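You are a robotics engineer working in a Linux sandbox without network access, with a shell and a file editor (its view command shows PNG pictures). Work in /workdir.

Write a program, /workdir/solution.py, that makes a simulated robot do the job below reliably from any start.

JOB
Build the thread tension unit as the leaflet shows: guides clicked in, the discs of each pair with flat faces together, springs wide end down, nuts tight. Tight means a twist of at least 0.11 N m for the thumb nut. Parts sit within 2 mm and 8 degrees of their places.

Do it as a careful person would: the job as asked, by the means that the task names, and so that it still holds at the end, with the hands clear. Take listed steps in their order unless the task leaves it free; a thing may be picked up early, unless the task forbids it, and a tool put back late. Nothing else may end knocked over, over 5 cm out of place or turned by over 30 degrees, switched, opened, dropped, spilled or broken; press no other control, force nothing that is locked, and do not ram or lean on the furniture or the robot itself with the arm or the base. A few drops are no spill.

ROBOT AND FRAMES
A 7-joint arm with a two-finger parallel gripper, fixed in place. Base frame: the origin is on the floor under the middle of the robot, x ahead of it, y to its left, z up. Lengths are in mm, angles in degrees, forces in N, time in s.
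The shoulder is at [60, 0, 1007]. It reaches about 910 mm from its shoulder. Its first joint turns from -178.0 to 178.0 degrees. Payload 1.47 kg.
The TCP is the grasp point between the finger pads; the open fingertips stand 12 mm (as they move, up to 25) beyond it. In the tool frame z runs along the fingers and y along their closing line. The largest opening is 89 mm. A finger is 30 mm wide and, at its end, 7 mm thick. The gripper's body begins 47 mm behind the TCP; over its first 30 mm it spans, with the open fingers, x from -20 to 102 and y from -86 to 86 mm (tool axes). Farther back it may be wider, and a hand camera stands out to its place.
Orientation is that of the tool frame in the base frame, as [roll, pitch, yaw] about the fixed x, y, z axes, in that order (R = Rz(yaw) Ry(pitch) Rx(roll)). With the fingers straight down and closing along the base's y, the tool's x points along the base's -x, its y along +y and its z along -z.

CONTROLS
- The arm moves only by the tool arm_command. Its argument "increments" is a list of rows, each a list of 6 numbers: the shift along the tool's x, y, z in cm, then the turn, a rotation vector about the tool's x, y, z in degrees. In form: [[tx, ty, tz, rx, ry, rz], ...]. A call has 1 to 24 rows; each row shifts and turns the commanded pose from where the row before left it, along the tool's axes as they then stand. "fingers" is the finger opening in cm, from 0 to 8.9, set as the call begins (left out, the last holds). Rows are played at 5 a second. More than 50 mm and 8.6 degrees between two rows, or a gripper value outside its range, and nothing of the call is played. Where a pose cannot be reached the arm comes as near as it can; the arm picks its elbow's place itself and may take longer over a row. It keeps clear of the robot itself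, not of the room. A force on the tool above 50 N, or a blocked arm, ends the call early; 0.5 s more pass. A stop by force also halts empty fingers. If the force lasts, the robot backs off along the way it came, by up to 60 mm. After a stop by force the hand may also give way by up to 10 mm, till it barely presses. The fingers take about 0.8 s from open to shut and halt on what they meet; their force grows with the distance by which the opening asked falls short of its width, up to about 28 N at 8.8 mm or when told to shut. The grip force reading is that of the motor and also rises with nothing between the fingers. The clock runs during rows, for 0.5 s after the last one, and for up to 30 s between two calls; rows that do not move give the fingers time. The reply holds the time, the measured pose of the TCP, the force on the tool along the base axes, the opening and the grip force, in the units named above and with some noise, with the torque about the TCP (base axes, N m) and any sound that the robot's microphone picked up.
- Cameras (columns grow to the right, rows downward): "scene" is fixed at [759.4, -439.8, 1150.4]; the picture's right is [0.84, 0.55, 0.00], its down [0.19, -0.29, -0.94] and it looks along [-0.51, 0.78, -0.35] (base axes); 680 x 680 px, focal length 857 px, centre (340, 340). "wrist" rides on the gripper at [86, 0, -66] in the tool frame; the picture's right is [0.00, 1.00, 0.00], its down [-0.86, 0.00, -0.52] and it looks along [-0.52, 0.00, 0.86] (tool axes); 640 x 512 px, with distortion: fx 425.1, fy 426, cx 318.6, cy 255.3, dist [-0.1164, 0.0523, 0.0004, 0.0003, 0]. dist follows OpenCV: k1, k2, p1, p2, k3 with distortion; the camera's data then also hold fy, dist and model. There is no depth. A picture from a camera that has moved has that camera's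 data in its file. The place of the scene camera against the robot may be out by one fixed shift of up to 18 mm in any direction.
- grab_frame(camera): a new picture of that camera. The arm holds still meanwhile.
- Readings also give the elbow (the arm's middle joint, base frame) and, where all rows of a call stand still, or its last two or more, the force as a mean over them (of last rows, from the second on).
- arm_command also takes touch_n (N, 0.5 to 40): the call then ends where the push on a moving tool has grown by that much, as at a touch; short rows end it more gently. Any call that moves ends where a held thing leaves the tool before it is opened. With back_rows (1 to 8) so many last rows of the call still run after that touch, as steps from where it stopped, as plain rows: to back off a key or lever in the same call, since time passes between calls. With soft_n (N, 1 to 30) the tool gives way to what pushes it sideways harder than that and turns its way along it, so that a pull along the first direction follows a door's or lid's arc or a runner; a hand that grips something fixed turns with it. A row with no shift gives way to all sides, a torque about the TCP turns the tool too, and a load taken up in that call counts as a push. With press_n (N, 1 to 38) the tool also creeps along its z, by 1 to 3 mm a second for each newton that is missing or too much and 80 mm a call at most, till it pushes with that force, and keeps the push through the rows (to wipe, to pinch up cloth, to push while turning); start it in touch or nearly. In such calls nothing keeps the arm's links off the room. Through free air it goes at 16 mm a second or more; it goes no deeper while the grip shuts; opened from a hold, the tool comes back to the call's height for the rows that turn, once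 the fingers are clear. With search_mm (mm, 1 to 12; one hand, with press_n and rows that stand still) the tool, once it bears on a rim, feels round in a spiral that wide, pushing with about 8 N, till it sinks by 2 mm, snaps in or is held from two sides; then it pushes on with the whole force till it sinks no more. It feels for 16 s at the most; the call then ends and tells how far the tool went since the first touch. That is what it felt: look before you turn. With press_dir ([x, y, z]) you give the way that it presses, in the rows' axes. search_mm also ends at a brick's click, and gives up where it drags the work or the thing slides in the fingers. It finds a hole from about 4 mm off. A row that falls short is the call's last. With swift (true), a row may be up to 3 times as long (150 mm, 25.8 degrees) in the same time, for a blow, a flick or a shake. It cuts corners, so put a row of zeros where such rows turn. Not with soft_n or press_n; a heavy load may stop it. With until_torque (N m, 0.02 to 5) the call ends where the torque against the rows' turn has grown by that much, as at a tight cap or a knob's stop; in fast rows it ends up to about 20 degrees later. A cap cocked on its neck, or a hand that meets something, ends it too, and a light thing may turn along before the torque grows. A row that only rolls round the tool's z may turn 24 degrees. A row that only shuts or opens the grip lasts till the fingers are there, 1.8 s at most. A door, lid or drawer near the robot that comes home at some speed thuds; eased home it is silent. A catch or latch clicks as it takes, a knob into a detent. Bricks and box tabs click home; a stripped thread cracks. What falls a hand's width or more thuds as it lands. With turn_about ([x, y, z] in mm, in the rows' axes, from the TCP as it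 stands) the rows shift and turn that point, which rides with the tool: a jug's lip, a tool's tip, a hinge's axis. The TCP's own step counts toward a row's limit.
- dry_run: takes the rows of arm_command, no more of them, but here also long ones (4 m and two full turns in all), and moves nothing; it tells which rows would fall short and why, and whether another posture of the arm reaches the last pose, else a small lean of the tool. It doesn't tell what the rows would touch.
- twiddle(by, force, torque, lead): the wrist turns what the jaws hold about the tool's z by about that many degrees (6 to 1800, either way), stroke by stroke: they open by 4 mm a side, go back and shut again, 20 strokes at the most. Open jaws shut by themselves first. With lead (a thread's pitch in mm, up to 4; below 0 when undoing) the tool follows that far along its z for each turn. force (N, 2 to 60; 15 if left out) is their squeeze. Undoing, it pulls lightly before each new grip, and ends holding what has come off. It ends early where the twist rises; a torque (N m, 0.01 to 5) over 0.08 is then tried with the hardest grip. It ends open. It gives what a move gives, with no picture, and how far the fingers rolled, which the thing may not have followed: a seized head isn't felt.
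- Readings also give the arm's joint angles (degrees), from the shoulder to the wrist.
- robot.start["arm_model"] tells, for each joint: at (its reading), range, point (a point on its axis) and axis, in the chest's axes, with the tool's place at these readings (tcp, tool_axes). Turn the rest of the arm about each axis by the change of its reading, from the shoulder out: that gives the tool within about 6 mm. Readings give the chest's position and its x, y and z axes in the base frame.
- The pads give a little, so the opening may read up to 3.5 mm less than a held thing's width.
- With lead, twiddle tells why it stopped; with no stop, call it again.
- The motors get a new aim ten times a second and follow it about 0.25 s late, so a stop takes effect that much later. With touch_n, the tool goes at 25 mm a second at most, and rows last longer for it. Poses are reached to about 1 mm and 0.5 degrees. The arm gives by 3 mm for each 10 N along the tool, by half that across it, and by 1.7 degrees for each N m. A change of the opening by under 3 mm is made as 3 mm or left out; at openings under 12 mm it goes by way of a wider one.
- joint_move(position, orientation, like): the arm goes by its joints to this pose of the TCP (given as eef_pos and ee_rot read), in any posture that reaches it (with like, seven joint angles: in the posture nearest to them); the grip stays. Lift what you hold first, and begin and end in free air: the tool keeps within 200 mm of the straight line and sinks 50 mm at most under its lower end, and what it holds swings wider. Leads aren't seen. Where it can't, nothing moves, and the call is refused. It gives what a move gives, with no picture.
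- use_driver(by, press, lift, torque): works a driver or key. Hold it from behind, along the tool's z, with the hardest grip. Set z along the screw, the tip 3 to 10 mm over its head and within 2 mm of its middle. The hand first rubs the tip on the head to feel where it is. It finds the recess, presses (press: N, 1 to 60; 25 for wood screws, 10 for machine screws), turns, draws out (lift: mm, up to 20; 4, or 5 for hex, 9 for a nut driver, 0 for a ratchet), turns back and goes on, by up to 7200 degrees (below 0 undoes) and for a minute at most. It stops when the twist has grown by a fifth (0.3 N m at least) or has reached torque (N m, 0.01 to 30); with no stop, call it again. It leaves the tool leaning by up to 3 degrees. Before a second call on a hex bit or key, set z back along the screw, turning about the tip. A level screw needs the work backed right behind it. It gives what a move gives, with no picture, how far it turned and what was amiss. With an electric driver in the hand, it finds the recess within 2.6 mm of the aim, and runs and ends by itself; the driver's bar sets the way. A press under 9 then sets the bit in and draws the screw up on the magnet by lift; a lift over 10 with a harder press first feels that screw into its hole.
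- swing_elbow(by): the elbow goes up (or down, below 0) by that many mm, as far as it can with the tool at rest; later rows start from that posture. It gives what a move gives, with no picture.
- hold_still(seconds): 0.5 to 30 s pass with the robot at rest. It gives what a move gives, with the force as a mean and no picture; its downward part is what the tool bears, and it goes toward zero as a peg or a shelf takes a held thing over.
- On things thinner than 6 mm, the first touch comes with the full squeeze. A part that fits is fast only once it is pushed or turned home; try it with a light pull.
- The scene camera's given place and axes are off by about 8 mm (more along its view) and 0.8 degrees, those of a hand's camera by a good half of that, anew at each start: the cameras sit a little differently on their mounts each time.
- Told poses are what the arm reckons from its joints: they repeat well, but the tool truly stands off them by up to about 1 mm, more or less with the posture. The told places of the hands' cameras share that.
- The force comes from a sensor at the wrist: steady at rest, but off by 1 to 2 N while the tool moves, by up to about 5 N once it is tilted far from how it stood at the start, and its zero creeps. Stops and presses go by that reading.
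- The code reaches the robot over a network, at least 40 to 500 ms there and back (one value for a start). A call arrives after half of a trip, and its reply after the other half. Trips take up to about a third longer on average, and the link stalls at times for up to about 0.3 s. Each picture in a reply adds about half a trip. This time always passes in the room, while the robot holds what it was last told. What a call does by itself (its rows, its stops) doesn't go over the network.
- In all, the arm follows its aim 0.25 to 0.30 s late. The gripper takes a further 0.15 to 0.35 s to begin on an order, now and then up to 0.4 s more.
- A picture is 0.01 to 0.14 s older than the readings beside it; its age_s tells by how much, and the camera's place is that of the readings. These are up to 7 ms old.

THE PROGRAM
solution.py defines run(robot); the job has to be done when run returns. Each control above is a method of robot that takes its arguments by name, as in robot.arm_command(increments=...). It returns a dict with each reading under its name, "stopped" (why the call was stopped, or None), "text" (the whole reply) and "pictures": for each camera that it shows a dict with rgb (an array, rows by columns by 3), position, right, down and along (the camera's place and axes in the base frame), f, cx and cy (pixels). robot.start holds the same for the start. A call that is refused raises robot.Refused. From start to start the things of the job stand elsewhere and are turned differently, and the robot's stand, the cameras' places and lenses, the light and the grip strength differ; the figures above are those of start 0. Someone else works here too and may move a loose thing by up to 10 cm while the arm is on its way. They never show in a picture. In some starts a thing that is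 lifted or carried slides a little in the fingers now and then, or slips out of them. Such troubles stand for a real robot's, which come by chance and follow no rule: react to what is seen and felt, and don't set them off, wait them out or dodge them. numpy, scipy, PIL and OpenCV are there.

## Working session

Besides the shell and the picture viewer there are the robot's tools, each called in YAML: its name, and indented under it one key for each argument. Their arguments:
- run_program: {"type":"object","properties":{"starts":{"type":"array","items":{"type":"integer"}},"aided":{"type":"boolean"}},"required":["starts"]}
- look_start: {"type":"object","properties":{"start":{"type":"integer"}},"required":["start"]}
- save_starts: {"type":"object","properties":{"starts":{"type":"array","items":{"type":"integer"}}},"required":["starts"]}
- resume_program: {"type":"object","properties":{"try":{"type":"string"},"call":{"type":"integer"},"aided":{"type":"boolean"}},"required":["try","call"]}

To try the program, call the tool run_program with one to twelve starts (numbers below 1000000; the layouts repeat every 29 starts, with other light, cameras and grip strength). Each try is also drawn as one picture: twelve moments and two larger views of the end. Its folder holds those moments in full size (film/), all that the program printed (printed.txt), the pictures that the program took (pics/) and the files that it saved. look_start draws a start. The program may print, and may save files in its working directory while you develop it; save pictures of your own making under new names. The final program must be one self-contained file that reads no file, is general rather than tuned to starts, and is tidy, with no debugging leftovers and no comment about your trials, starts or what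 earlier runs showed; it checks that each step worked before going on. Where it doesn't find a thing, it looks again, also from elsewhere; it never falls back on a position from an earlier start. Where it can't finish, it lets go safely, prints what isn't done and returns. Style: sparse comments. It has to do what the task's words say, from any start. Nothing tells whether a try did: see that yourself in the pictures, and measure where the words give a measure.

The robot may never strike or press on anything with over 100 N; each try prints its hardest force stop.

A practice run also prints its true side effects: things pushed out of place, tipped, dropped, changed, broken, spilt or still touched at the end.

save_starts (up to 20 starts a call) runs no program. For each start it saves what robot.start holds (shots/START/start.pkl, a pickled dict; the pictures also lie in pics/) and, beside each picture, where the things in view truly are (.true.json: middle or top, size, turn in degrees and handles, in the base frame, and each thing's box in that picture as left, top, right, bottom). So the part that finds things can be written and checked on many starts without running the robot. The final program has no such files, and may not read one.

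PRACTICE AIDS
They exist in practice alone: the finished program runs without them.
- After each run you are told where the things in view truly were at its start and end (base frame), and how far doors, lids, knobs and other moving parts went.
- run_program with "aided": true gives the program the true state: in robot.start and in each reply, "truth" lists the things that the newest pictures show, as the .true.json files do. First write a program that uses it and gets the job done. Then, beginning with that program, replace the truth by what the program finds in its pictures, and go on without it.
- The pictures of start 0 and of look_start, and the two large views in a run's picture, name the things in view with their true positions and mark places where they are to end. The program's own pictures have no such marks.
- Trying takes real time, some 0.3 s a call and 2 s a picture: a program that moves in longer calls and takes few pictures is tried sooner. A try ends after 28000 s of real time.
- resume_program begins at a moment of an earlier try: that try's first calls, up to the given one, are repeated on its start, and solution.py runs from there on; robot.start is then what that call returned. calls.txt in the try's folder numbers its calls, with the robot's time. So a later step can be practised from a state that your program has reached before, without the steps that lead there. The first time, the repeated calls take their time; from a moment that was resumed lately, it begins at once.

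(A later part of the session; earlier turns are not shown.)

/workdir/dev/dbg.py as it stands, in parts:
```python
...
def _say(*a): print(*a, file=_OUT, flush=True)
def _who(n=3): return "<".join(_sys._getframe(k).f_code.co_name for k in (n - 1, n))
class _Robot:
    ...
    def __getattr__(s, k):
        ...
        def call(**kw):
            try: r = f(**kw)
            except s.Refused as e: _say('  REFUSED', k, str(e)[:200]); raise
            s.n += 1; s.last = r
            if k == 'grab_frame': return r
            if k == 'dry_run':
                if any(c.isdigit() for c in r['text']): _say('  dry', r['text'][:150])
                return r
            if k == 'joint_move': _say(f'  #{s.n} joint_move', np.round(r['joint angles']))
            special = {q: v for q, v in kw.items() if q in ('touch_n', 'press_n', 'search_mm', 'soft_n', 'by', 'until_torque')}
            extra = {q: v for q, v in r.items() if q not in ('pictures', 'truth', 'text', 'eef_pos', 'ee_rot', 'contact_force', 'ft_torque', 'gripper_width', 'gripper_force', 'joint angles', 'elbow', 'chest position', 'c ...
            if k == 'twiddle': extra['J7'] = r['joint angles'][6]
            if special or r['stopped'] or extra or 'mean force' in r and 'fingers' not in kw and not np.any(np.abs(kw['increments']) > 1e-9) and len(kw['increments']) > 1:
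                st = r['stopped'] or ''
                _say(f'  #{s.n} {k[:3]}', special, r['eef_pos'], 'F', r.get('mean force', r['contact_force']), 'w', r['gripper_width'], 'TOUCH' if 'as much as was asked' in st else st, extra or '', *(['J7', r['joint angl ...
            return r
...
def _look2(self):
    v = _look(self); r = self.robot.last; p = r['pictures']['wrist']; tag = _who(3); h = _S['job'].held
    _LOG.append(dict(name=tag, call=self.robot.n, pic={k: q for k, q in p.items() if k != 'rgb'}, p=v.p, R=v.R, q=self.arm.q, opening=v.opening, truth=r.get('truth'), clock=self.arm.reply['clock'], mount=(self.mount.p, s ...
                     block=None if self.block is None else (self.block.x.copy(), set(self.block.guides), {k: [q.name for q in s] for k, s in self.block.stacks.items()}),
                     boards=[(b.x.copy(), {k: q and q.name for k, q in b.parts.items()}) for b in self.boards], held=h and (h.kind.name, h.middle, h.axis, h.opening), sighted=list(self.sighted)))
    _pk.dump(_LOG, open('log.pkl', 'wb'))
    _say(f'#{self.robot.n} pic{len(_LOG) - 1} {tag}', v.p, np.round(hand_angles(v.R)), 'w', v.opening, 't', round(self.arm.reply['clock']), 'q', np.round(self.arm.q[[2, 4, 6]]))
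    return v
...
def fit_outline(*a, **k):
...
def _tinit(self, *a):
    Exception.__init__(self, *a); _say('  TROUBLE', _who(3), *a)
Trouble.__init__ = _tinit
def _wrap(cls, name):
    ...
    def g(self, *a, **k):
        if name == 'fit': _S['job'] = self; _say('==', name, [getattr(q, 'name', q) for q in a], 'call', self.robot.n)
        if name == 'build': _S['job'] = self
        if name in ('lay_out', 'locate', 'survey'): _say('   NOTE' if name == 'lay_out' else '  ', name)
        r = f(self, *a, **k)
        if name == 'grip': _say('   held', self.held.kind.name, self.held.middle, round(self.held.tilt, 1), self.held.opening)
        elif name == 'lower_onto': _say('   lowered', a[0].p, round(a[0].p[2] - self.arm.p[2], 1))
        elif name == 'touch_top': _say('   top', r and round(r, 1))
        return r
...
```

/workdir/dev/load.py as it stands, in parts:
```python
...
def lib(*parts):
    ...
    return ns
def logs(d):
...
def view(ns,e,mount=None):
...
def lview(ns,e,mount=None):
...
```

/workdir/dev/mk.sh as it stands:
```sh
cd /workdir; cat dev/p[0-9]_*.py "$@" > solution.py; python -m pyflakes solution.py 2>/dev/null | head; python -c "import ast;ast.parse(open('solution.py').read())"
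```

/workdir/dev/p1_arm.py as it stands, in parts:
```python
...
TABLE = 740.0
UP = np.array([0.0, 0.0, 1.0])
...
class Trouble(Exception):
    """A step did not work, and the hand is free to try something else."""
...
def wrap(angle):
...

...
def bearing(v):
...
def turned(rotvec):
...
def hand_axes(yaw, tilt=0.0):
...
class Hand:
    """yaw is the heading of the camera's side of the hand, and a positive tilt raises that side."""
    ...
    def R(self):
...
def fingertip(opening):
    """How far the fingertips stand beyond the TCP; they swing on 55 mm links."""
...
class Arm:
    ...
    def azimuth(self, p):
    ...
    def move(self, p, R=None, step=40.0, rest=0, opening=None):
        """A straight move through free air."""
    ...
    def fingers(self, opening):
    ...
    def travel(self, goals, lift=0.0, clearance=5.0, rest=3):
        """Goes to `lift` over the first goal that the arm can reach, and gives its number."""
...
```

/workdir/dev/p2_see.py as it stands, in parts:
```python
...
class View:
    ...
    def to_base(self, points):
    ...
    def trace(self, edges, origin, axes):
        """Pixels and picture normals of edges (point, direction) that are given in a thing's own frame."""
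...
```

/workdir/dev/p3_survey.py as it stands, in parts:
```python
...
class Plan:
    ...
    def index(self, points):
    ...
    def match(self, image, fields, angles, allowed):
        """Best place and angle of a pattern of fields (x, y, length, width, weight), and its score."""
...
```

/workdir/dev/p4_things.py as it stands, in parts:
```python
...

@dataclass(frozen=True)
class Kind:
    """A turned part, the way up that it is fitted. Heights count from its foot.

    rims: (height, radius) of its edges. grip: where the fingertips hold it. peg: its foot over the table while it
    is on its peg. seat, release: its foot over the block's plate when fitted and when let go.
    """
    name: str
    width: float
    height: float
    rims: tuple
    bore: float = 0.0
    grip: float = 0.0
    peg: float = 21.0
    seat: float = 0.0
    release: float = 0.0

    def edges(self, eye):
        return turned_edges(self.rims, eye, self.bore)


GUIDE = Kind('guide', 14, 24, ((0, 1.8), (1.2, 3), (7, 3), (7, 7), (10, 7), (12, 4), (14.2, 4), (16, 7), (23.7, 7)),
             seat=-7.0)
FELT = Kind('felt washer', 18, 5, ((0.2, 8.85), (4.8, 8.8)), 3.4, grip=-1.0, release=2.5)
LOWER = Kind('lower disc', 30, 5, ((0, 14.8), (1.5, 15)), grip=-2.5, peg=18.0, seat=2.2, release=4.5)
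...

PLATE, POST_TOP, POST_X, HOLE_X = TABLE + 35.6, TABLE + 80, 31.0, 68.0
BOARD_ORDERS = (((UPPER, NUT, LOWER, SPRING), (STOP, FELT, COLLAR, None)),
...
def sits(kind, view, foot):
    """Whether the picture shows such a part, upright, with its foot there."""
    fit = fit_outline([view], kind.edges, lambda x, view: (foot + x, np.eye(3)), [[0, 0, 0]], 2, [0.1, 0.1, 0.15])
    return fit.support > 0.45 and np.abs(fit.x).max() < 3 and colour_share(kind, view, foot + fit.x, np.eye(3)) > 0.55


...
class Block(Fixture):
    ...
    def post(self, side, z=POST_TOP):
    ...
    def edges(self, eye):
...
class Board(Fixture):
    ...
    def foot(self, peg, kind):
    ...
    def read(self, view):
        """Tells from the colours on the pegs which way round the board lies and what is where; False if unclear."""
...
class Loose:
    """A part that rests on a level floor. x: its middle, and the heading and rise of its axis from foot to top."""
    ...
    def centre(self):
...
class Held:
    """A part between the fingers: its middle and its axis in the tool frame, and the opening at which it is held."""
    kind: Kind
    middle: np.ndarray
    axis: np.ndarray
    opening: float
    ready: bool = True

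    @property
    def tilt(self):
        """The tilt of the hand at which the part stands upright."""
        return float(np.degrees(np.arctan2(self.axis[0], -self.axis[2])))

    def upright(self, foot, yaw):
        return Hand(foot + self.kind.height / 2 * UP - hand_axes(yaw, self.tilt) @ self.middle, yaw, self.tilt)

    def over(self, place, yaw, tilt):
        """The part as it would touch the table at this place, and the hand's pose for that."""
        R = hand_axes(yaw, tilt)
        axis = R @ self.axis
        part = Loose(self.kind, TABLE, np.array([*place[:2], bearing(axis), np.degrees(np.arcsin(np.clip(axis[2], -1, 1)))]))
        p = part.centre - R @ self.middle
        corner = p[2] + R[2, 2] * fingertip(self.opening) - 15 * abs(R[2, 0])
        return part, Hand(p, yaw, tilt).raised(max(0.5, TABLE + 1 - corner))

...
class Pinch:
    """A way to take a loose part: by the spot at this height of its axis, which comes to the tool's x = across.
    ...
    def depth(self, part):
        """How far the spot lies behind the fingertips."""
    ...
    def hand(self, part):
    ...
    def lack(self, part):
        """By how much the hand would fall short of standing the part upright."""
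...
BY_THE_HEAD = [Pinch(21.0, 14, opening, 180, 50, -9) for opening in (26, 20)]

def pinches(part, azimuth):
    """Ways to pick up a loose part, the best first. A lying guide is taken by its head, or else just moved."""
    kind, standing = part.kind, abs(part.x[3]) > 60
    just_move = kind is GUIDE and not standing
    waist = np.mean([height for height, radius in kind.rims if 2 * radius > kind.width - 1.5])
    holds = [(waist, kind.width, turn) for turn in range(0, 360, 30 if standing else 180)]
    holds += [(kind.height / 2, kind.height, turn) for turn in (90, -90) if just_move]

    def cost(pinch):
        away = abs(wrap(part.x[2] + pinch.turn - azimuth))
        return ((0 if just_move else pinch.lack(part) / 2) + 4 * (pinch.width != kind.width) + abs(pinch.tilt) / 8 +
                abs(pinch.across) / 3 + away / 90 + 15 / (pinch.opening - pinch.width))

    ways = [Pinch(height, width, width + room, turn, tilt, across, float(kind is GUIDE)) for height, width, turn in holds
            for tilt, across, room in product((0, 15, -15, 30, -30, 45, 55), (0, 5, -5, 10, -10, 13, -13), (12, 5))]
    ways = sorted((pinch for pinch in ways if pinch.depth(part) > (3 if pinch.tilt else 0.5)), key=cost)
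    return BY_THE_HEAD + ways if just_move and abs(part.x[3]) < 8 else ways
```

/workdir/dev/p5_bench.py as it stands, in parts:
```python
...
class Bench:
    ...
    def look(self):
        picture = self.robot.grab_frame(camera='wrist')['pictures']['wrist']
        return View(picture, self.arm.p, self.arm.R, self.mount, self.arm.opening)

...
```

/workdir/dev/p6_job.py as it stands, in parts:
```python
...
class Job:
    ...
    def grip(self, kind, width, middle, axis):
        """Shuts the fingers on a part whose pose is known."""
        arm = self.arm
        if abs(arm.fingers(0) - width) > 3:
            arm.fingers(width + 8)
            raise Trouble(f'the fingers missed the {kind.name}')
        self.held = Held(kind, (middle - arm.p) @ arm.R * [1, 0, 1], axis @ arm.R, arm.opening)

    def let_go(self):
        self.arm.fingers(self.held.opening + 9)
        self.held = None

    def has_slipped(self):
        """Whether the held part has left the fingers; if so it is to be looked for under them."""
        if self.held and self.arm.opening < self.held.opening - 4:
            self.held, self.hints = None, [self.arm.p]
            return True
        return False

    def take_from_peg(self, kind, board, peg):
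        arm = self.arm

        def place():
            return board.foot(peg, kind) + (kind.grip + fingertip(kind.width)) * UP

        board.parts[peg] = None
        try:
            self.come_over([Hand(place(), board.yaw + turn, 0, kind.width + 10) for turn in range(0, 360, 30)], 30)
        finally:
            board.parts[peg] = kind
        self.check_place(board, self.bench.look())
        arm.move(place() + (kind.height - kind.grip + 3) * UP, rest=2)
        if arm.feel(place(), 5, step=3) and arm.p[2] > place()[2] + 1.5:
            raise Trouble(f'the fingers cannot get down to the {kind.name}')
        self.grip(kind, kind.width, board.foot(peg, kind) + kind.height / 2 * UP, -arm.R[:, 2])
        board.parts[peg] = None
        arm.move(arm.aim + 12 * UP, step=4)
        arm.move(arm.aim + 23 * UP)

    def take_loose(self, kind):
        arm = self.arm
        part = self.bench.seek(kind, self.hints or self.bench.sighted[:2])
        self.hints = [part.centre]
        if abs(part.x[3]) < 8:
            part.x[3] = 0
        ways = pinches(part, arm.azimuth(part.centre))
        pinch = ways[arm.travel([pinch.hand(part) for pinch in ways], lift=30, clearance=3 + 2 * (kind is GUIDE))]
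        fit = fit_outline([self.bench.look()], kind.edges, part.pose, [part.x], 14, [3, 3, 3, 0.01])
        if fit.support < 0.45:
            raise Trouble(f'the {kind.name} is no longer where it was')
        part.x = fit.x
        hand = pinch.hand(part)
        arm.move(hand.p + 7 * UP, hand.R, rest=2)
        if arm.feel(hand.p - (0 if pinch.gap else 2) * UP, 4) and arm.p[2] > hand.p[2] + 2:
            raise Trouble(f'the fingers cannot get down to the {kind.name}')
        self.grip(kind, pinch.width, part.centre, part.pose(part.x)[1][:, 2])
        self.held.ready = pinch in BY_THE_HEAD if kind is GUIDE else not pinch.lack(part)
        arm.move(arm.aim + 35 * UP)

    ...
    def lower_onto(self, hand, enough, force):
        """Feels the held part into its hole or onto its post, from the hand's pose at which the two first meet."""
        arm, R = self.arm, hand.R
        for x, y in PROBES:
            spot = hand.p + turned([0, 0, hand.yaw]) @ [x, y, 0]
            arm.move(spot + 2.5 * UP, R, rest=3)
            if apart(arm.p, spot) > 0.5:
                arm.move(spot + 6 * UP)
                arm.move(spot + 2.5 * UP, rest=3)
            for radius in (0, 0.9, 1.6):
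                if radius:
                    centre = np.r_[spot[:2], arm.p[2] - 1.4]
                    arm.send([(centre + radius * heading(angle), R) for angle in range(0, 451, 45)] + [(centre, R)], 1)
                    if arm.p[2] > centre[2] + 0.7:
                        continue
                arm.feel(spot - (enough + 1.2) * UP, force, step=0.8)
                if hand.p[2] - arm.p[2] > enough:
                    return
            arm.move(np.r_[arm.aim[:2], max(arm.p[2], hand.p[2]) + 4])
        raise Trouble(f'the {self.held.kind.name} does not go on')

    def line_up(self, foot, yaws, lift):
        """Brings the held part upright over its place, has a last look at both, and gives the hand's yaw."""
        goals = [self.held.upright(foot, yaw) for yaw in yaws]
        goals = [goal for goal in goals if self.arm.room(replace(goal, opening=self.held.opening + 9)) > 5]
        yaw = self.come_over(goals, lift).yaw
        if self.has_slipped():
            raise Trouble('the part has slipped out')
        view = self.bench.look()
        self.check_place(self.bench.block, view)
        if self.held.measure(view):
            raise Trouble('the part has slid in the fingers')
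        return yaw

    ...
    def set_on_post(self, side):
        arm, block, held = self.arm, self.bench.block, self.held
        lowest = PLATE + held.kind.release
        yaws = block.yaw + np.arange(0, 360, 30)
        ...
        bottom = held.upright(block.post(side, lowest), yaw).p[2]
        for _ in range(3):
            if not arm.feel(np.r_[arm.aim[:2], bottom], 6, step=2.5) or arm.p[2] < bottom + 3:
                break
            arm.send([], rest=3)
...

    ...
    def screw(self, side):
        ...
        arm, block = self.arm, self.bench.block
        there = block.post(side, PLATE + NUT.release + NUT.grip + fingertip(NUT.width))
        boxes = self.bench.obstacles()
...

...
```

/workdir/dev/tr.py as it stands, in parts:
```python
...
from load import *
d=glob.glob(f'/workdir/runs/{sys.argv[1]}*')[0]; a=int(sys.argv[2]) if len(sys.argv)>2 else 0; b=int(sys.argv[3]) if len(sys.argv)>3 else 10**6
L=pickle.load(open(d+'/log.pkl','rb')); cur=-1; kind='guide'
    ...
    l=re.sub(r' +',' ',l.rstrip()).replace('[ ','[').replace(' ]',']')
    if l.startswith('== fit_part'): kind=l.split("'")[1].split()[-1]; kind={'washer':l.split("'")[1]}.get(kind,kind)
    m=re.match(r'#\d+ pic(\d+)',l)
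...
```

```bash
cd /workdir && sed -i "s/if l.startswith('== fit_part')/if l.startswith('== fit')/" dev/tr.py && grep -n "==\|TROUBLE\|NOTE" runs/018_start9/trace.txt | cut -c1-150 | tail -30; awk '/== fit \[.cone spring/{f=1} f' runs/018_start9/trace.txt | cut -c1-260 | head -24; echo; grep -v "^  #" runs/018_start13/trace.txt | cut -c1-170 | sed -n 12,60p
```

```text
21:== fit ['guide', 1] call 43
37:== fit ['guide', -1] call 71
64:== fit ['felt washer', 1] call 127
82:== fit ['felt washer', -1] call 153
95:== fit ['lower disc', 1] call 172
110:== fit ['lower disc', -1] call 193
123:== fit ['upper disc', 1] call 212
136:== fit ['upper disc', -1] call 231
151:== fit ['brass collar', 1] call 253
164:== fit ['brass collar', -1] call 274
177:== fit ['cone spring', 1] call 294
182:  TROUBLE _tinit<line_up the part has slipped out
204:  TROUBLE _tinit<travel there is no clear way for the arm
237:  TROUBLE _tinit<seek a cone spring is not to be found
== fit ['cone spring', 1] call 294
#298 pic47 _look2<take_from_peg [ 323.3 -392.3  813.8] [-82.  -0.] w 30.8 t 425 q [-45.  21.  10.]
   fit refit [ 349.28 -360.79   98.56    0.5 ] 0.82 278
  #300 arm {'touch_n': 5} [323.8, -392.8, 784.9] F [-0.1, 0.1, -0.3] w 30.8  
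   held cone spring [-0.6 -0.  16.8] 0.1 19.3
  TROUBLE _tinit<line_up the part has slipped out
  #307 arm {} [324.6, -113.7, 863.6] F [0.09, -0.12, -0.42] w 12.9  
  #311 arm {} [313.3, -121.8, 969.5] F [0.4, -0.1, -0.4] w 88.8  {'heard': 'thud, thud, thud, thud'}
#313 pic48 _look2<look_at [ 314.1 -122.6  824.7] [22.  5.] w 88.8 t 445 q [-53. -38. -23.]
#316 pic49 _look2<look_at [ 197.3 -130.9  815.6] [58. 25.] w 88.8 t 451 q [-84. -60. -74.]
   fit recognise [ 218.01 -110.07  104.51    4.04] 0.35 66
   fit recognise [202.96 -94.86  64.11  49.37] 0.59 69
  #319 joint_move [-44. -22.  -0. 124.   0.  78.   0.]
#323 pic50 _look2<look_at [244.4 -24.8 815.9] [135.  25.] w 88.8 t 464 q [ -38.   -5. -148.]
   fit recognise [216.07   7.65   0.01   0.96] 0.3 57
   fit recognise [202.35   0.86  74.01  27.42] 0.44 68
   survey
#327 pic51 _look2<survey [ 195.4 -344.3 1090.1] [-68.  35.] w 88.8 t 475 q [-32. -46.  35.]
#330 pic52 _look2<survey [ 348.8 -230.9 1090.4] [-39.  35.] w 88.8 t 477 q [-26. -37.  29.]
#333 pic53 _look2<survey [ 426.4  -55.1 1089.8] [-9. 35.] w 88.8 t 480 q [-20. -28.  22.]
#336 pic54 _look2<survey [ 404.3  135.1 1089.4] [21. 35.] w 88.8 t 483 q [-14. -20.  15.]
#340 pic55 _look2<look_at [ 202.9 -492.5  825.3] [-73.   5.] w 88.8 t 492 q [-56.  36. -25.]
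   fit recognise [ 196.59 -500.38  180.35    9.91] 0.67 69
   fit recognise [ 195.1  -500.31   79.08  -45.57] 0.59 66

#37 pic10 _look2<calibrate [399.2  34.6 875. ] [106.  25.] w 88.8 t 45 q [ -33.   21. -125.]
   fit calibrate [391.82  33.19 346.19   2.43  -0.67 -14.85   0.54   0.25  -0.19  -0.01] 0.89 1973
   locate
#40 pic11 _look2<look_at [343.5 299.8 912.3] [46. 25.] w 88.8 t 49 q [ 25.  22. -16.]
   fit refit [366.39 322.79 251.23  -0.19] 0.9 635
   locate
#43 pic12 _look2<look_at [ 352.6 -177.2  913.5] [-31.   5.] w 88.8 t 54 q [-3. -2.  2.]
   fit refit [ 330.65 -165.88  107.72    0.4 ] 0.9 640
== fit ['guide', 1] call 43
#46 pic13 _look2<look_at [470.9  90.3 807.3] [12. 25.] w 88.8 t 58 q [11.  6. -5.]
   fit recognise [513.39 104.44 231.84  -0.33] 0.9 145
#51 pic14 _look2<take_loose [508.4  98.6 794.9] [-128.   -0.] w 26.0 t 66 q [ 38. -18. 153.]
   fit take_loose [514.38 112.47 232.72  -0.  ] 0.34 112
  TROUBLE _tinit<take_loose the guide is no longer where it was
#58 pic15 _look2<look_at [475.3  96.8 807.7] [13. 25.] w 88.8 t 76 q [12.  9. -7.]
   survey
#61 pic16 _look2<survey [ 375.4 -196.3 1087.1] [-31.  35.] w 88.8 t 81 q [ -9. -11.   8.]
#64 pic17 _look2<survey [ 430.   -12.  1089.4] [-2. 35.] w 88.8 t 83 q [-2. -1.  1.]
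#67 pic18 _look2<survey [ 385.   174.2 1090.4] [28. 35.] w 88.8 t 86 q [ 5.  8. -6.]
#70 pic19 _look2<survey [ 253.7  313.3 1091.1] [58. 35.] w 88.8 t 88 q [ 12.  17. -14.]
#73 pic20 _look2<look_at [417.  140.6 808. ] [21. 25.] w 88.8 t 93 q [-9.  7. -5.]
   fit recognise [454.38 162.15 250.4   -0.67] 0.92 143
#78 pic21 _look2<take_loose [454.3 159.5 796.3] [70.  0.] w 26.0 t 97 q [-28.   9. -55.]
   fit take_loose [455.29 161.69 250.44  -0.  ] 0.91 145
   held guide [ 1.59 -0.   19.81] -89.7 14.1
   NOTE lay_out
#94 pic22 _look2<look_at [416.8 137.6 808.4] [21. 25.] w 88.8 t 117 q [-38. -68.  54.]
   fit recognise [451.91 152.21 160.94   0.06] 0.9 161
#98 pic23 _look2<take_loose [449.7 153.2 798.9] [-19.  15.] w 25.6 t 121 q [-30. -24.  65.]
   fit take_loose [452.58 151.59 160.9   -0.  ] 0.88 169
   held guide [-3.24  0.   22.  ] -75.3 13.7
   NOTE lay_out
#114 pic24 _look2<look_at [417.3 136.8 807.8] [21. 25.] w 88.8 t 138 q [-35. -66.  53.]
   fit recognise [451.06 147.02 161.41   0.29] 0.88 161
#118 pic25 _look2<take_loose [448.7 147.5 799.2] [-19.  15.] w 25.6 t 143 q [-27. -26.  65.]
   fit take_loose [451.83 146.7  161.4   -0.  ] 0.89 169
   held guide [-3.03  0.   22.27] -75.0 13.7
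   NOTE lay_out
#134 pic26 _look2<look_at [416.5 137.1 808.1] [21. 25.] w 88.8 t 160 q [-39. -65.  52.]
   fit recognise [452.09 149.58 161.21   0.08] 0.89 161
#138 pic27 _look2<take_loose [449.8 149.8 799. ] [-19.  15.] w 26.5 t 164 q [-31. -24.  64.]
   fit take_loose [452.87 149.01 160.92   0.  ] 0.9 169
   held guide [-2.79 -0.   21.6 ] -75.2 13.7
   NOTE lay_out
#154 pic28 _look2<look_at [416.2 137.1 808.4] [21. 25.] w 88.8 t 181 q [-40. -66.  53.]
   fit recognise [451.92 151.56 160.89   0.18] 0.89 161
#158 pic29 _look2<take_loose [449.4 152.8 799.2] [-19.  15.] w 25.6 t 185 q [-32. -24.  64.]
   fit take_loose [452.64 151.08 160.87  -0.  ] 0.88 169
   held guide [-3.87 -0.   22.04] -75.3 14.1
```

```bash
cd /workdir && sed -n 296,312p runs/018_start9/calls.txt; cat > dev/x_peek.py <<'E'


def run(robot):
    import json
    r = robot.grab_frame(camera='wrist'); print(robot.start['text'][:600]); print([ (t['name'],t['centre'],t['tilt']) for t in (r['truth'] if isinstance(r['truth'],list) else r['truth']['things']) if 'spring' in t['name']])
    robot.grab_frame(camera='scene')
    r = robot.hold_still(seconds=3); print(r['gripper_width'], r['gripper_force'])
E
cp dev/x_peek.py solution.py
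```

```text
296 423.4 s arm_command
297 425.0 s arm_command
298 425.2 s grab_frame
299 426.6 s arm_command
300 428.6 s arm_command
301 430.5 s arm_command
302 431.4 s arm_command
303 432.8 s arm_command
304 433.7 s arm_command
305 433.9 s dry_run
306 436.9 s arm_command
307 438.2 s arm_command
308 439.8 s arm_command
309 440.3 s dry_run
310 441.4 s arm_command
311 443.3 s arm_command
312 445.3 s arm_command
```

resume_program:
  try: "018_start9"
  call: 306
  aided: true

```text
start 9: the program ran to its end; ended at 441 s after 3 calls; force stops 0; side effects: tu spring1 is still touched; picture: runs/019_start9/film.png
truly, at the start (base frame, mm): tension block middle [354.0, -122.0, 780.0], turned 159.0 degrees; felt washer middle [436.0, 97.0, 763.0], turned 82.0 degrees; tension disc middle [369.0, 52.0, 760.0], turned 82.0 degrees; tension disc middle [385.0, 160.0, 763.0], turned 82.0 degrees; brass collar middle [428.0, 43.0, 763.0], turned 82.0 degrees; cone spring middle [361.0, -3.0, 768.0], turned 82.0 degrees; stop washer middle [444.0, 152.0, 763.0], turned 82.0 degrees; felt washer middle [316.0, -337.0, 763.0], turned 98.0 degrees; tension disc middle [367.0, -274.0, 760.0], turned 98.0 degrees; tension disc middle [383.0, -383.0, 763.0], turned 98.0 degrees; brass collar middle [307.0, -283.0, 763.0], turned 98.0 degrees; cone spring middle [324.0, -391.0, 768.0], turned 98.0 degrees; stop washer middle [332.0, -446.0, 763.0], turned 98.0 degrees; thumb nut middle [377.0, 106.0, 768.0], turned 82.0 degrees; thread guide middle [285.0, 53.0, 747.0], turned 120.0 degrees; thumb nut middle [375.0, -328.0, 768.0], turned 98.0 degrees
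truly, at the end (base frame, mm): tension block middle [354.0, -122.0, 780.0], turned 159.0 degrees; tension disc middle [382.0, -135.0, 780.0], turned 38.0 degrees; tension disc middle [383.0, -135.0, 785.0], turned 57.0 degrees; brass collar middle [383.0, -136.0, 786.0], turned -20.0 degrees; cone spring middle [361.0, -3.0, 768.0], turned 82.0 degrees; tension disc middle [325.0, -113.0, 780.0], turned 129.0 degrees; tension disc middle [324.0, -113.0, 785.0], turned 114.0 degrees; brass collar middle [325.0, -113.0, 786.0], turned 159.0 degrees; cone spring middle [323.0, -113.0, 836.0], turned -177.0 degrees; stop washer middle [332.0, -446.0, 763.0], turned 98.0 degrees; thumb nut middle [377.0, 106.0, 768.0], turned 82.0 degrees; thread guide middle [417.0, -149.0, 781.0], turned -72.0 degrees; thumb nut middle [375.0, -328.0, 768.0], turned 98.0 degrees; thread guide middle [290.0, -100.0, 781.0], turned -105.0 degrees; peg board middle [403.0, 74.0, 754.0], turned -98.0 degrees; tension unit leaflet middle [578.0, -80.0, 885.0], turned -85.0 degrees
clock: 436.9
eef_pos: [324.9, -113.5, 863.6]
ee_rot: [179.9, -0.3, -21.0]
contact_force: [0.2, 0.0, -0.5]
mean force: [-0.18, 0.14, -0.54]
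ft_torque: [0.01, 0.02, 0.0]
gripper_width: 12.9
gripper_force: 28.0
joint angles: [6.8, -31.9, -31.8, 160.7, -21.8, 49.0, 14.7]
elbow: [-52.7, -41.2, 1279.0]
joints allow a turn about the tool's z of: [230.0, -220.0]
chest position: [-0.0, -0.1, 1007.0]
chest axes: [[1.0, 0.0, 0.0], [0.0, 1.0, 0.0], [0.0, 0.0, 1.0]]
[('cone spring', [361.0, -3.0, 768.0], 0), ('cone spring', [323.0, -113.0, 836.0], 1)]
12.9 27.2
```

```bash
cd /workdir && ls runs/019_start9/pics; python - <<'E'
import cv2,glob,numpy as np
f=sorted(glob.glob('runs/019_start9/pics/*'))
w=cv2.imread([k for k in f if 'wrist.png' in k][-1]); s=cv2.imread([k for k in f if 'scene.png' in k][-1])
cv2.imwrite('dev/m1.png',np.hstack([cv2.resize(w[230:480,170:470],None,fx=2,fy=2,interpolation=cv2.INTER_CUBIC),cv2.resize(s,(500,500))]))
E
```

```text
348_wrist.json
348_wrist.png
349_scene.json
349_scene.png
```

View /workdir/dev/m1.png

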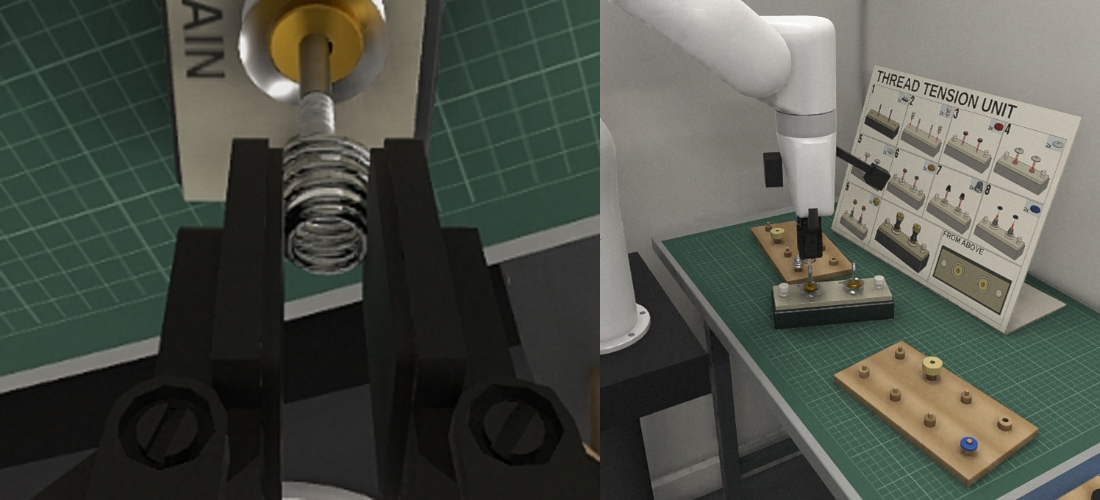

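```bash
cd /workdir; grep "fit measure" runs/018_start9/trace.txt | cut -c1-60 | tr '\n' ';'; echo; cat > dev/t28.py <<'E'
import sys; sys.path.insert(0,'dev')
from load import *
from collections import defaultdict
ns=lib(); K={k.name:k for k in (ns['GUIDE'],*ns['STACK'])}; turned=ns['turned']
def meas(kind,middle,tilt,view,spread):
    def pose(x,view):
        axes=turned([0,180-tilt+x[2],0]); return view.to_base(middle+[x[0],0,x[1]]-axes[:,2]*kind.height/2),view.R@axes
    return ns['fit_outline']([view],kind.edges,pose,[[0,z,0] for z in range(-3,19,3)],7,spread)
res=defaultdict(list)
if __name__=='__main__':
  for d in sorted(glob.glob('runs/01[457]_start*')):
    if not os.path.exists(d+'/log.pkl'): continue
    L=logs(d)
    for i,e in enumerate(L):
        h=e['held']
        if h and ('fit_part' in e['name'] or 'fit_guide' in e['name']) and abs(e['opening']-K[h[0]].width)<2 and L[i-1]['opening']<32 and abs(L[i-1]['opening']-e['opening'])<1:
            v=lview(ns,e); m=np.array([h[1][0],0,h[1][1]]); tilt=-h[1][2]
            a=meas(K[h[0]],m,tilt,v,[5,5,1]); b=meas(K[h[0]],m,tilt,v,[.15,5,.3])
            res[h[0]].append([*a.x,a.support,*b.x,b.support])
  for k,r in res.items():
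    r=np.array(r); print(k,len(r)); print('  med',np.median(r,0)); print('  min',r.min(0)); print('  max',r.max(0))
  L=logs('runs/018_start9'); e=dict(L[47]); import json
  f='runs/019_start9/pics/348_wrist'; j=json.load(open(f+'.json')); print(j.keys())
  e['file']=f+'.png'; e['p']=np.array([324.9,-113.5,863.6]); e['R']=ns['Rotation'].from_euler('xyz',[179.9,-.3,-21],degrees=True).as_matrix(); e['opening']=12.9
  v=lview(ns,e)
  for sp in ([5,5,1],[.15,5,.3]):
    a=meas(K['cone spring'],np.array([-.6,0,16.8]),0,v,sp); print(a)
E
python dev/t28.py
```

```text
   fit measure [0.26 0.79] 0.71 102;   fit measure [0.57 2.06] 0.79 97;   fit measure [0.32 1.07] 0.57 42;   fit measure [0.16 1.26] 0.55 42;   fit measure [ 0.49 -0.77] 0.67 42;   fit measure [-0.07 -0.5 ] 0.82 40;   fit measure [-0.86 -0.48] 0.88 40;   fit measure [-0.87 -0.75] 0.97 38;   fit measure [-0.23  0.74] 0.95 43;   fit measure [0.22 0.72] 0.95 43;
guide 27
  med [-0.75  1.39  1.91  0.72 -0.46  0.78  1.72  0.73]
  min [-1.87 -0.16 -0.27  0.61 -1.68 -0.02  0.03  0.58]
  max [0.66 2.43 4.29 0.81 0.26 2.37 3.6  0.81]
felt washer 23
  med [-1.14  0.86  0.28  0.6  -0.28  0.48  0.26  0.61]
  min [-2.39 -0.68 -3.52  0.43 -2.05 -0.7  -2.57  0.42]
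  max [0.04 2.66 1.49 0.77 0.01 2.3  1.9  0.79]
lower disc 20
  med [ 1.18 -1.25  0.7   0.85  0.32 -0.46 -0.02  0.81]
  min [ 0.11 -2.   -2.43  0.68  0.01 -1.66 -0.22  0.74]
  max [ 1.97 -0.33  1.76  0.93  1.52  0.13  0.46  0.88]
upper disc 20
  med [ 0.62 -0.67  0.38  0.85  0.05 -0.1  -0.    0.85]
  min [-1.26 -1.57 -1.07  0.7  -0.01 -1.01 -0.55  0.72]
  max [1.4  1.33 0.94 0.97 0.93 0.16 0.22 0.97]
brass collar 20
  med [-0.24 -0.35  0.72  0.95 -0.06 -0.43  0.59  0.95]
  min [-1.24 -1.9   0.02  0.91 -1.25 -1.16  0.08  0.91]
  max [0.95 0.55 1.91 1.   0.28 0.55 1.76 1.  ]
cone spring 20
  med [ 1.23 -1.08  1.19  0.66  0.08 -0.62  0.25  0.65]
  min [-3.93 -3.19 -4.76  0.42 -1.62 -3.28 -4.27  0.51]
  max [3.11 3.05 6.73 0.8  3.16 0.69 3.06 0.78]
stop washer 19
  med [ 0.36 -0.61  1.65  0.74 -0.   -0.22  1.15  0.72]
  min [-1.43 -2.88  0.26  0.53 -1.52 -0.9   0.07  0.45]
  max [2.84 1.24 3.67 0.84 0.06 1.32 2.35 0.86]
thumb nut 20
  med [ 1.25 -1.3   2.38  0.84  0.35 -0.72  2.    0.84]
  min [ 0.21 -2.17  1.51  0.76  0.04 -1.94  1.08  0.76]
  max [ 2.   -0.24  2.89  0.91  1.7   0.11  2.81  0.94]
dict_keys(['position', 'right', 'down', 'along', 'f', 'cx', 'cy', 'fy', 'dist', 'model', 'age_s'])
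Fit(x=array([-3.89, 13.85,  0.26]), support=0.8, count=20)
Fit(x=array([-3.68, 13.55,  0.01]), support=0.75, count=20)
```

```bash
cd /workdir && cat > dev/ed.py <<'E'
class Ed:
    def __init__(s,p): s.p='/workdir/dev/'+p; s.s=open(s.p).read()
    def __enter__(s): return s
    def __exit__(s,t,*a):
        if t is None: open(s.p,'w').write(s.s)
    def rep(s,a,b,n=1):
        assert s.s.count(a)==n,(a,s.s.count(a)); s.s=s.s.replace(a,b)
    def cut(s,a,b,new):
        assert s.s.count(a)==1,(a,s.s.count(a)); i=s.s.index(a); j=s.s.index(b,i+1) if b else len(s.s); s.s=s.s[:i]+new+s.s[j:]
E
python - <<'E'
import sys; sys.path.insert(0,'/workdir/dev')
from ed import Ed
with Ed('p4_things.py') as e:
    e.cut('    rims: (height, radius) of its edges.','    """\n    name','''    rims: (height, radius) of its edges. grip: how far the fingertips reach past its foot. peg: its foot over the
    table while it is on its peg. seat: its foot over the block's plate. tips: how near the plate they may come.
''')
    e.rep("    release: float = 0.0\n","    tips: float = 1.5\n")
    e.cut("FELT = Kind(","STACK = ",'''FELT = Kind('felt washer', 18, 5, ((0.2, 8.85), (4.8, 8.8)), 3.4, grip=7.5)
LOWER = Kind('lower disc', 30, 5, ((0, 14.8), (1.5, 15)), grip=5.0, peg=18.0, seat=2.2)
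UPPER = Kind('upper disc', 30, 5, ((3.2, 14.8), (4.8, 15)), grip=7.0, seat=7.2, tips=5.5)
COLLAR = Kind('brass collar', 18.6, 5, ((0.2, 9.3), (4.9, 9.1)), 3.4, grip=7.5, seat=9.2, tips=14.0)
SPRING = Kind('cone spring', 20, 15, ((1.3, 9.4), (15, 5.8)), grip=7.5, seat=14.2, tips=14.0)
STOP = Kind('stop washer', 18, 4, ((0, 8.8), (3.6, 8.8)), 3.4, grip=7.5, seat=29.0, tips=23.0)
NUT = Kind('thumb nut', 24, 14, ((3.6, 11.7), (13.8, 11.6)), 3.3, grip=4.0, seat=33.0, tips=20.0)
''')
    e.rep("PLATE, POST_TOP, POST_X, HOLE_X = TABLE + 35.6, TABLE + 80, 31.0, 68.0","PLATE, THREAD, POST_TOP, POST_X, HOLE_X = TABLE + 35.6, TABLE + 74, TABLE + 80, 31.0, 68.0")
    e.rep("in the tool frame, and the opening at which it is held.","in the tool frame, and whether it can be set on so.")
    e.rep("    axis: np.ndarray\n    opening: float\n","    axis: np.ndarray\n")
    e.cut("    def over(self, place, yaw, tilt):","@dataclass\nclass Pinch",'''    def overhang(self, tilt):
        """How far the fingertips reach down past the part's middle."""
        down = -hand_axes(0, tilt)[2]
        return down[2] * fingertip(self.kind.width) + 15 * abs(down[0]) - down @ self.middle

    def over(self, place, yaw, tilt):
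        """The part as it would touch the table at this place, and the hand's pose for putting it there."""
        R = hand_axes(yaw, tilt)
        axis = R @ self.axis
        rise = np.degrees(np.arctan2(axis[2], np.hypot(*axis[:2])))
        part = Loose(self.kind, TABLE, np.array([*place[:2], bearing(axis), rise]))
        middle = np.r_[place[:2], max(part.centre[2] + 0.5, TABLE + 1 + self.overhang(tilt))]
        return part, Hand(middle - R @ self.middle, yaw, tilt)

    def measure(self, view):
        """Sees how far the part, about upright, has sunk and turned in the fingers; True if by much."""
        down = -view.R[2]

        def pose(x, view):
            axes = turned([0, 180 - self.tilt + x[1], 0])
            return view.to_base(self.middle + x[0] * down - axes[:, 2] * self.kind.height / 2), view.R @ axes

        fit = fit_outline([view], self.kind.edges, pose, [[sunk, 0] for sunk in range(-3, 19, 3)], 7, [5, 1.0])
        sunk, turn = fit.x * (np.abs(fit.x) > [1.5, 7.0]) * (fit.support > 0.45)
        self.middle, self.axis = self.middle + sunk * down, turned([0, turn, 0]) @ self.axis
        return bool(turn) or abs(sunk) > 4


''')
    e.cut("def pinches(part, azimuth):",None,'''def pinches(part, azimuth):
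    """Ways to pick up a loose part, the best first: those after which it can be set on at once, and the others."""
    kind, standing = part.kind, abs(part.x[3]) > 60
    just_move = kind is GUIDE and not standing
    waist = np.mean([height for height, radius in kind.rims if 2 * radius > kind.width - 1.5])
    holds = [(waist, kind.width, turn) for turn in range(0, 360, 30 if standing else 180)]
    holds += [(kind.height / 2, kind.height, turn) for turn in (90, -90) if just_move]

    def cost(pinch):
        away = abs(wrap(part.x[2] + pinch.turn - azimuth))
        return ((0 if just_move else pinch.lack(part) / 2) + 4 * (pinch.width != kind.width) + abs(pinch.tilt) / 8 +
                abs(pinch.across) / 3 + away / 90 + 15 / (pinch.opening - pinch.width))

    tilts, offsets = (0, 15, -15, 30, -30, 45, 55), (0, 5, -5, 10, -10, 13, -13)
    ways = [Pinch(height, width, width + room, turn, tilt, across, float(kind is GUIDE))
            for (height, width, turn), tilt, across, room in product(holds, tilts, offsets, (12, 5))]
    ways = sorted((pinch for pinch in ways if pinch.depth(part) > (3 if pinch.tilt else 0.5)), key=cost)
    if kind is GUIDE:
        return BY_THE_HEAD if abs(part.x[3]) < 8 else [], ways
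    return [pinch for pinch in ways if not pinch.lack(part)], [pinch for pinch in ways if pinch.lack(part)]
''')
with Ed('p6_job.py') as e:
    e.rep("axis @ arm.R, arm.opening)","axis @ arm.R)")
    e.rep("self.arm.fingers(self.held.opening + 9)","self.arm.fingers(max(self.arm.opening, self.held.kind.width) + 9)")
    e.rep("self.arm.opening < self.held.opening - 4:","self.arm.opening < 1.5:")
    e.rep("(kind.grip + fingertip(kind.width)) * UP","(fingertip(kind.width) - kind.grip) * UP")
    e.rep("(kind.height - kind.grip + 3) * UP","(kind.height + kind.grip + 3) * UP")
    e.rep("arm.p[2] > place()[2] + 1.5:","arm.p[2] > place()[2] + 3:")
    e.rep("        arm.move(arm.aim + 23 * UP)\n","        arm.move(arm.aim + 28 * UP)\n")
    e.rep("for turn in range(0, 360, 30)], 30)","for turn in range(0, 360, 30)], 36)")
    e.cut("        ways = pinches(part,","        fit = fit_outline(",'''        direct, others = pinches(part, arm.azimuth(part.centre))
        try:
            pinch = self.reach_for(part, direct)
        except NoWay:
            pinch = self.reach_for(part, others)
''')
    e.rep("self.held.ready = pinch in BY_THE_HEAD if kind is GUIDE else not pinch.lack(part)","self.held.ready = pinch in direct")
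    e.rep("    def take_loose(self, kind):",'''    def reach_for(self, part, ways):
        return ways[self.arm.travel([pinch.hand(part) for pinch in ways], 30, 5 if part.kind is GUIDE else 3)]

    def take_loose(self, kind):''')
    e.rep("replace(goal, opening=self.held.opening + 9)","replace(goal, opening=self.held.kind.width + 9)")
    e.rep("        raise Trouble(f'the {self.held.kind.name} does not go on')","        self.held.ready = False\n        raise Trouble(f'the {self.held.kind.name} does not go on')")
    e.cut("        arm, block, held = self.arm, self.bench.block, self.held\n","        for _ in range(3):",'''        arm, block, held, kind = self.arm, self.bench.block, self.held, self.held.kind

        def lowest():
            return PLATE + max(kind.seat + 2, kind.tips + held.overhang(held.tilt) - kind.height / 2)

        yaw = self.line_up(block.post(side, lowest() + 10), block.yaw + np.arange(0, 360, 30), POST_TOP + 14 - lowest())
        self.lower_onto(held.upright(block.post(side), yaw), {LOWER: 7, NUT: 3}.get(kind, 4), 5.5)
        bottom = held.upright(block.post(side, THREAD if kind is NUT else lowest()), yaw).p[2]
''')
    e.rep("PLATE + NUT.release + NUT.grip + fingertip(NUT.width)","THREAD + 2 + fingertip(NUT.width)")
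with Ed('dbg.py') as e:
    e.rep(", h.axis, h.opening)",", h.axis)"); e.rep(", self.held.opening)",", self.arm.opening)"); e.rep("_say('  TROUBLE', _who(3), *a)","_say('  TROUBLE', _sys._getframe(1).f_code.co_name, *a)")
    e.rep("tag = _who(3)","tag = _who(3).replace('_look2<', '') + '<' + _sys._getframe(2).f_code.co_name")
    e.rep("            if k == 'twiddle':","""            h = _S.get('job') and _S['job'].held
            if h and 'fingers' not in kw and abs(r['gripper_width'] - _S.get('w', 0)) > 1.2: extra['NOTE width was'] = _S.get('w')
            _S['w'] = r['gripper_width']
            if k == 'twiddle':""")
E
sh dev/mk.sh; python dev/lint.py; sh dev/mk.sh dev/dbg.py
cat > dev/an.py <<'E'
import sys,re,pickle,glob; sys.path.insert(0,'/workdir/dev')
from load import *
for d in sorted(glob.glob(f'/workdir/runs/{sys.argv[1]}*')):
    print('#####',d.split('/')[-1]); step=''; pic=''; out=[]; touches=0; n=0
    for l in open(d+'/trace.txt'):
        l=re.sub(r' +',' ',l.rstrip()).replace('[ ','[').replace(' ]',']').strip()
        if l.startswith('=='): step=re.sub(r"[\[\]',]|fit |call ",'',l[3:]); touches=0; continue
        m=re.match(r'#\d+ (pic\d+)',l)
        if m: pic=m[1]; touches=0; continue
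        m=re.match(r'fit (\w+) \[(.*)\] ([\d.]+) (\d+)',l); say=None
        if m:
            x=np.array(m[2].split(),float); s=float(m[3])
            if m[1]=='measure' and (abs(x[0])>1.9 or abs(x[1])>5 or s<0.45): say=l
            if m[1] in('refit','calibrate','take_loose','recognise') and s<0.58: say=l
            if m[1]=='refit' and abs(x[3])>2: say=l
        elif 'lowered' in l:
            if touches>1: say=f'probes {touches+1}'
            touches=0
        elif ("'touch_n': 5.5" in l or "'touch_n': 4}" in l and 'guide' in step) and 'TOUCH' in l: touches+=1
        elif 'TROUBLE reach_for' in l: pass
        elif 'TROUBLE' in l or 'Error' in l or 'limit' in l or 'left' in l or 'heard' in l and 'snap' not in l or 'NOTE' in l or 'REFUSED' in l or l=='survey' and step: say=l[:200]
        if say and n<int((sys.argv[2:] or [14])[0]): print(' ',step,'|',pic,say); n+=1
E
```

```text
unused globals []
unused methods/attrs []
unknown attrs ['LENGTH', 'NAME', 'TOP', 'WIDTH']
long lines [132, 633, 1321]
```

run_program:
  starts: [9,13,25]
  aided: true

```text
start 9: the program ran to its end; ended at 884 s after 424 calls; force stops 0; side effects: none; picture: runs/020_start9/film.png
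truly, at the start (base frame, mm): tension block middle [354.0, -122.0, 780.0], turned 159.0 degrees; felt washer middle [436.0, 97.0, 763.0], turned 82.0 degrees; tension disc middle [369.0, 52.0, 760.0], turned 82.0 degrees; tension disc middle [385.0, 160.0, 763.0], turned 82.0 degrees; brass collar middle [428.0, 43.0, 763.0], turned 82.0 degrees; cone spring middle [361.0, -3.0, 768.0], turned 82.0 degrees; stop washer middle [444.0, 152.0, 763.0], turned 82.0 degrees; felt washer middle [316.0, -337.0, 763.0], turned 98.0 degrees; tension disc middle [367.0, -274.0, 760.0], turned 98.0 degrees; tension disc middle [383.0, -383.0, 763.0], turned 98.0 degrees; brass collar middle [307.0, -283.0, 763.0], turned 98.0 degrees; cone spring middle [324.0, -391.0, 768.0], turned 98.0 degrees; stop washer middle [332.0, -446.0, 763.0], turned 98.0 degrees; thumb nut middle [377.0, 106.0, 768.0], turned 82.0 degrees; thread guide middle [285.0, 53.0, 747.0], turned 120.0 degrees; thumb nut middle [375.0, -328.0, 768.0], turned 98.0 degrees
truly, at the end (base frame, mm): tension block middle [354.0, -122.0, 780.0], turned 159.0 degrees; tension disc middle [383.0, -136.0, 780.0], turned 39.0 degrees; tension disc middle [382.0, -136.0, 785.0], turned 39.0 degrees; brass collar middle [383.0, -135.0, 787.0], turned 90.0 degrees; cone spring middle [382.0, -135.0, 797.0], turned 68.0 degrees; stop washer middle [382.0, -135.0, 806.0], turned 46.0 degrees; tension disc middle [325.0, -113.0, 780.0], turned 133.0 degrees; tension disc middle [325.0, -113.0, 785.0], turned 126.0 degrees; brass collar middle [325.0, -113.0, 787.0], turned 140.0 degrees; cone spring middle [324.0, -113.0, 797.0], turned 138.0 degrees; stop washer middle [325.0, -113.0, 806.0], turned 135.0 degrees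; thumb nut middle [382.0, -135.0, 815.0], turned 47.0 degrees; thread guide middle [417.0, -149.0, 781.0], turned -60.0 degrees; thumb nut middle [325.0, -113.0, 815.0], turned 125.0 degrees; thread guide middle [290.0, -100.0, 781.0], turned -94.0 degrees; tension unit leaflet middle [578.0, -80.0, 885.0], turned -85.0 degrees

start 13: the program ran to its end; ended at 1049 s after 563 calls; force stops 0; side effects: none; picture: runs/020_start13/film.png
truly, at the start (base frame, mm): tension block middle [393.0, 32.0, 780.0], turned -14.0 degrees; felt washer middle [405.0, 340.0, 763.0], turned 71.0 degrees; tension disc middle [330.0, 307.0, 760.0], turned 71.0 degrees; tension disc middle [366.0, 412.0, 763.0], turned 71.0 degrees; brass collar middle [387.0, 288.0, 763.0], turned 71.0 degrees; cone spring middle [312.0, 255.0, 768.0], turned 71.0 degrees; stop washer middle [423.0, 392.0, 763.0], turned 71.0 degrees; felt washer middle [295.0, -149.0, 763.0], turned 108.0 degrees; tension disc middle [335.0, -78.0, 760.0], turned 108.0 degrees; tension disc middle [369.0, -183.0, 763.0], turned 108.0 degrees; brass collar middle [278.0, -96.0, 763.0], turned 108.0 degrees; cone spring middle [311.0, -201.0, 768.0], turned 108.0 degrees; stop washer middle [328.0, -254.0, 763.0], turned 108.0 degrees; thumb nut middle [348.0, 360.0, 768.0], turned 71.0 degrees; thread guide middle [515.0, 104.0, 747.0], turned 51.0 degrees; thumb nut middle [352.0, -131.0, 768.0], turned 108.0 degrees
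truly, at the end (base frame, mm): tension block middle [393.0, 32.0, 780.0], turned -14.0 degrees; tension disc middle [424.0, 26.0, 780.0], turned 12.0 degrees; tension disc middle [423.0, 26.0, 785.0], turned 41.0 degrees; brass collar middle [423.0, 26.0, 787.0], turned 11.0 degrees; cone spring middle [424.0, 26.0, 797.0], turned -1.0 degrees; stop washer middle [423.0, 26.0, 806.0], turned 12.0 degrees; tension disc middle [363.0, 41.0, 780.0], turned 106.0 degrees; tension disc middle [363.0, 41.0, 785.0], turned 137.0 degrees; brass collar middle [363.0, 42.0, 787.0], turned -40.0 degrees; cone spring middle [363.0, 41.0, 797.0], turned 150.0 degrees; stop washer middle [363.0, 41.0, 806.0], turned 140.0 degrees; thumb nut middle [423.0, 26.0, 815.0], turned 11.0 degrees; thread guide middle [459.0, 17.0, 781.0], turned -105.0 degrees; thumb nut middle [363.0, 41.0, 815.0], turned 98.0 degrees; thread guide middle [327.0, 50.0, 781.0], turned 108.0 degrees; tension unit leaflet middle [619.0, 54.0, 885.0], turned -89.0 degrees

start 25: the program ran to its end; ended at 920 s after 430 calls; force stops 0; side effects: none; picture: runs/020_start25/film.png
truly, at the start (base frame, mm): tension block middle [296.0, -352.0, 780.0], turned 121.0 degrees; felt washer middle [518.0, -123.0, 763.0], turned 6.0 degrees; tension disc middle [457.0, -70.0, 760.0], turned 6.0 degrees; tension disc middle [566.0, -58.0, 763.0], turned 6.0 degrees; brass collar middle [463.0, -129.0, 763.0], turned 6.0 degrees; cone spring middle [402.0, -76.0, 768.0], turned 6.0 degrees; stop washer middle [573.0, -117.0, 763.0], turned 6.0 degrees; felt washer middle [118.0, -446.0, 763.0], turned 61.0 degrees; tension disc middle [197.0, -427.0, 760.0], turned 61.0 degrees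; tension disc middle [143.0, -523.0, 763.0], turned 61.0 degrees; brass collar middle [145.0, -398.0, 763.0], turned 61.0 degrees; cone spring middle [91.0, -494.0, 768.0], turned 61.0 degrees; stop washer middle [64.0, -542.0, 763.0], turned 61.0 degrees; thumb nut middle [512.0, -64.0, 768.0], turned 6.0 degrees; thread guide middle [618.0, -184.0, 747.0], turned 119.0 degrees; thumb nut middle [170.0, -475.0, 768.0], turned 61.0 degrees
truly, at the end (base frame, mm): tension block middle [296.0, -352.0, 780.0], turned 121.0 degrees; tension disc middle [278.0, -326.0, 780.0], turned -36.0 degrees; tension disc middle [278.0, -326.0, 785.0], turned -31.0 degrees; brass collar middle [279.0, -327.0, 787.0], turned -28.0 degrees; cone spring middle [278.0, -327.0, 797.0], turned -42.0 degrees; stop washer middle [279.0, -327.0, 806.0], turned -36.0 degrees; tension disc middle [310.0, -379.0, 780.0], turned 61.0 degrees; tension disc middle [310.0, -379.0, 785.0], turned 91.0 degrees; brass collar middle [310.0, -380.0, 787.0], turned 107.0 degrees; cone spring middle [310.0, -379.0, 797.0], turned 101.0 degrees; stop washer middle [310.0, -380.0, 806.0], turned 96.0 degrees; thumb nut middle [279.0, -326.0, 815.0], turned -49.0 degrees; thread guide middle [260.0, -295.0, 781.0], turned 63.0 degrees; thumb nut middle [310.0, -380.0, 815.0], turned 84.0 degrees; thread guide middle [329.0, -412.0, 781.0], turned -120.0 degrees; tension unit leaflet middle [480.0, -448.0, 885.0], turned -136.0 degrees
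```

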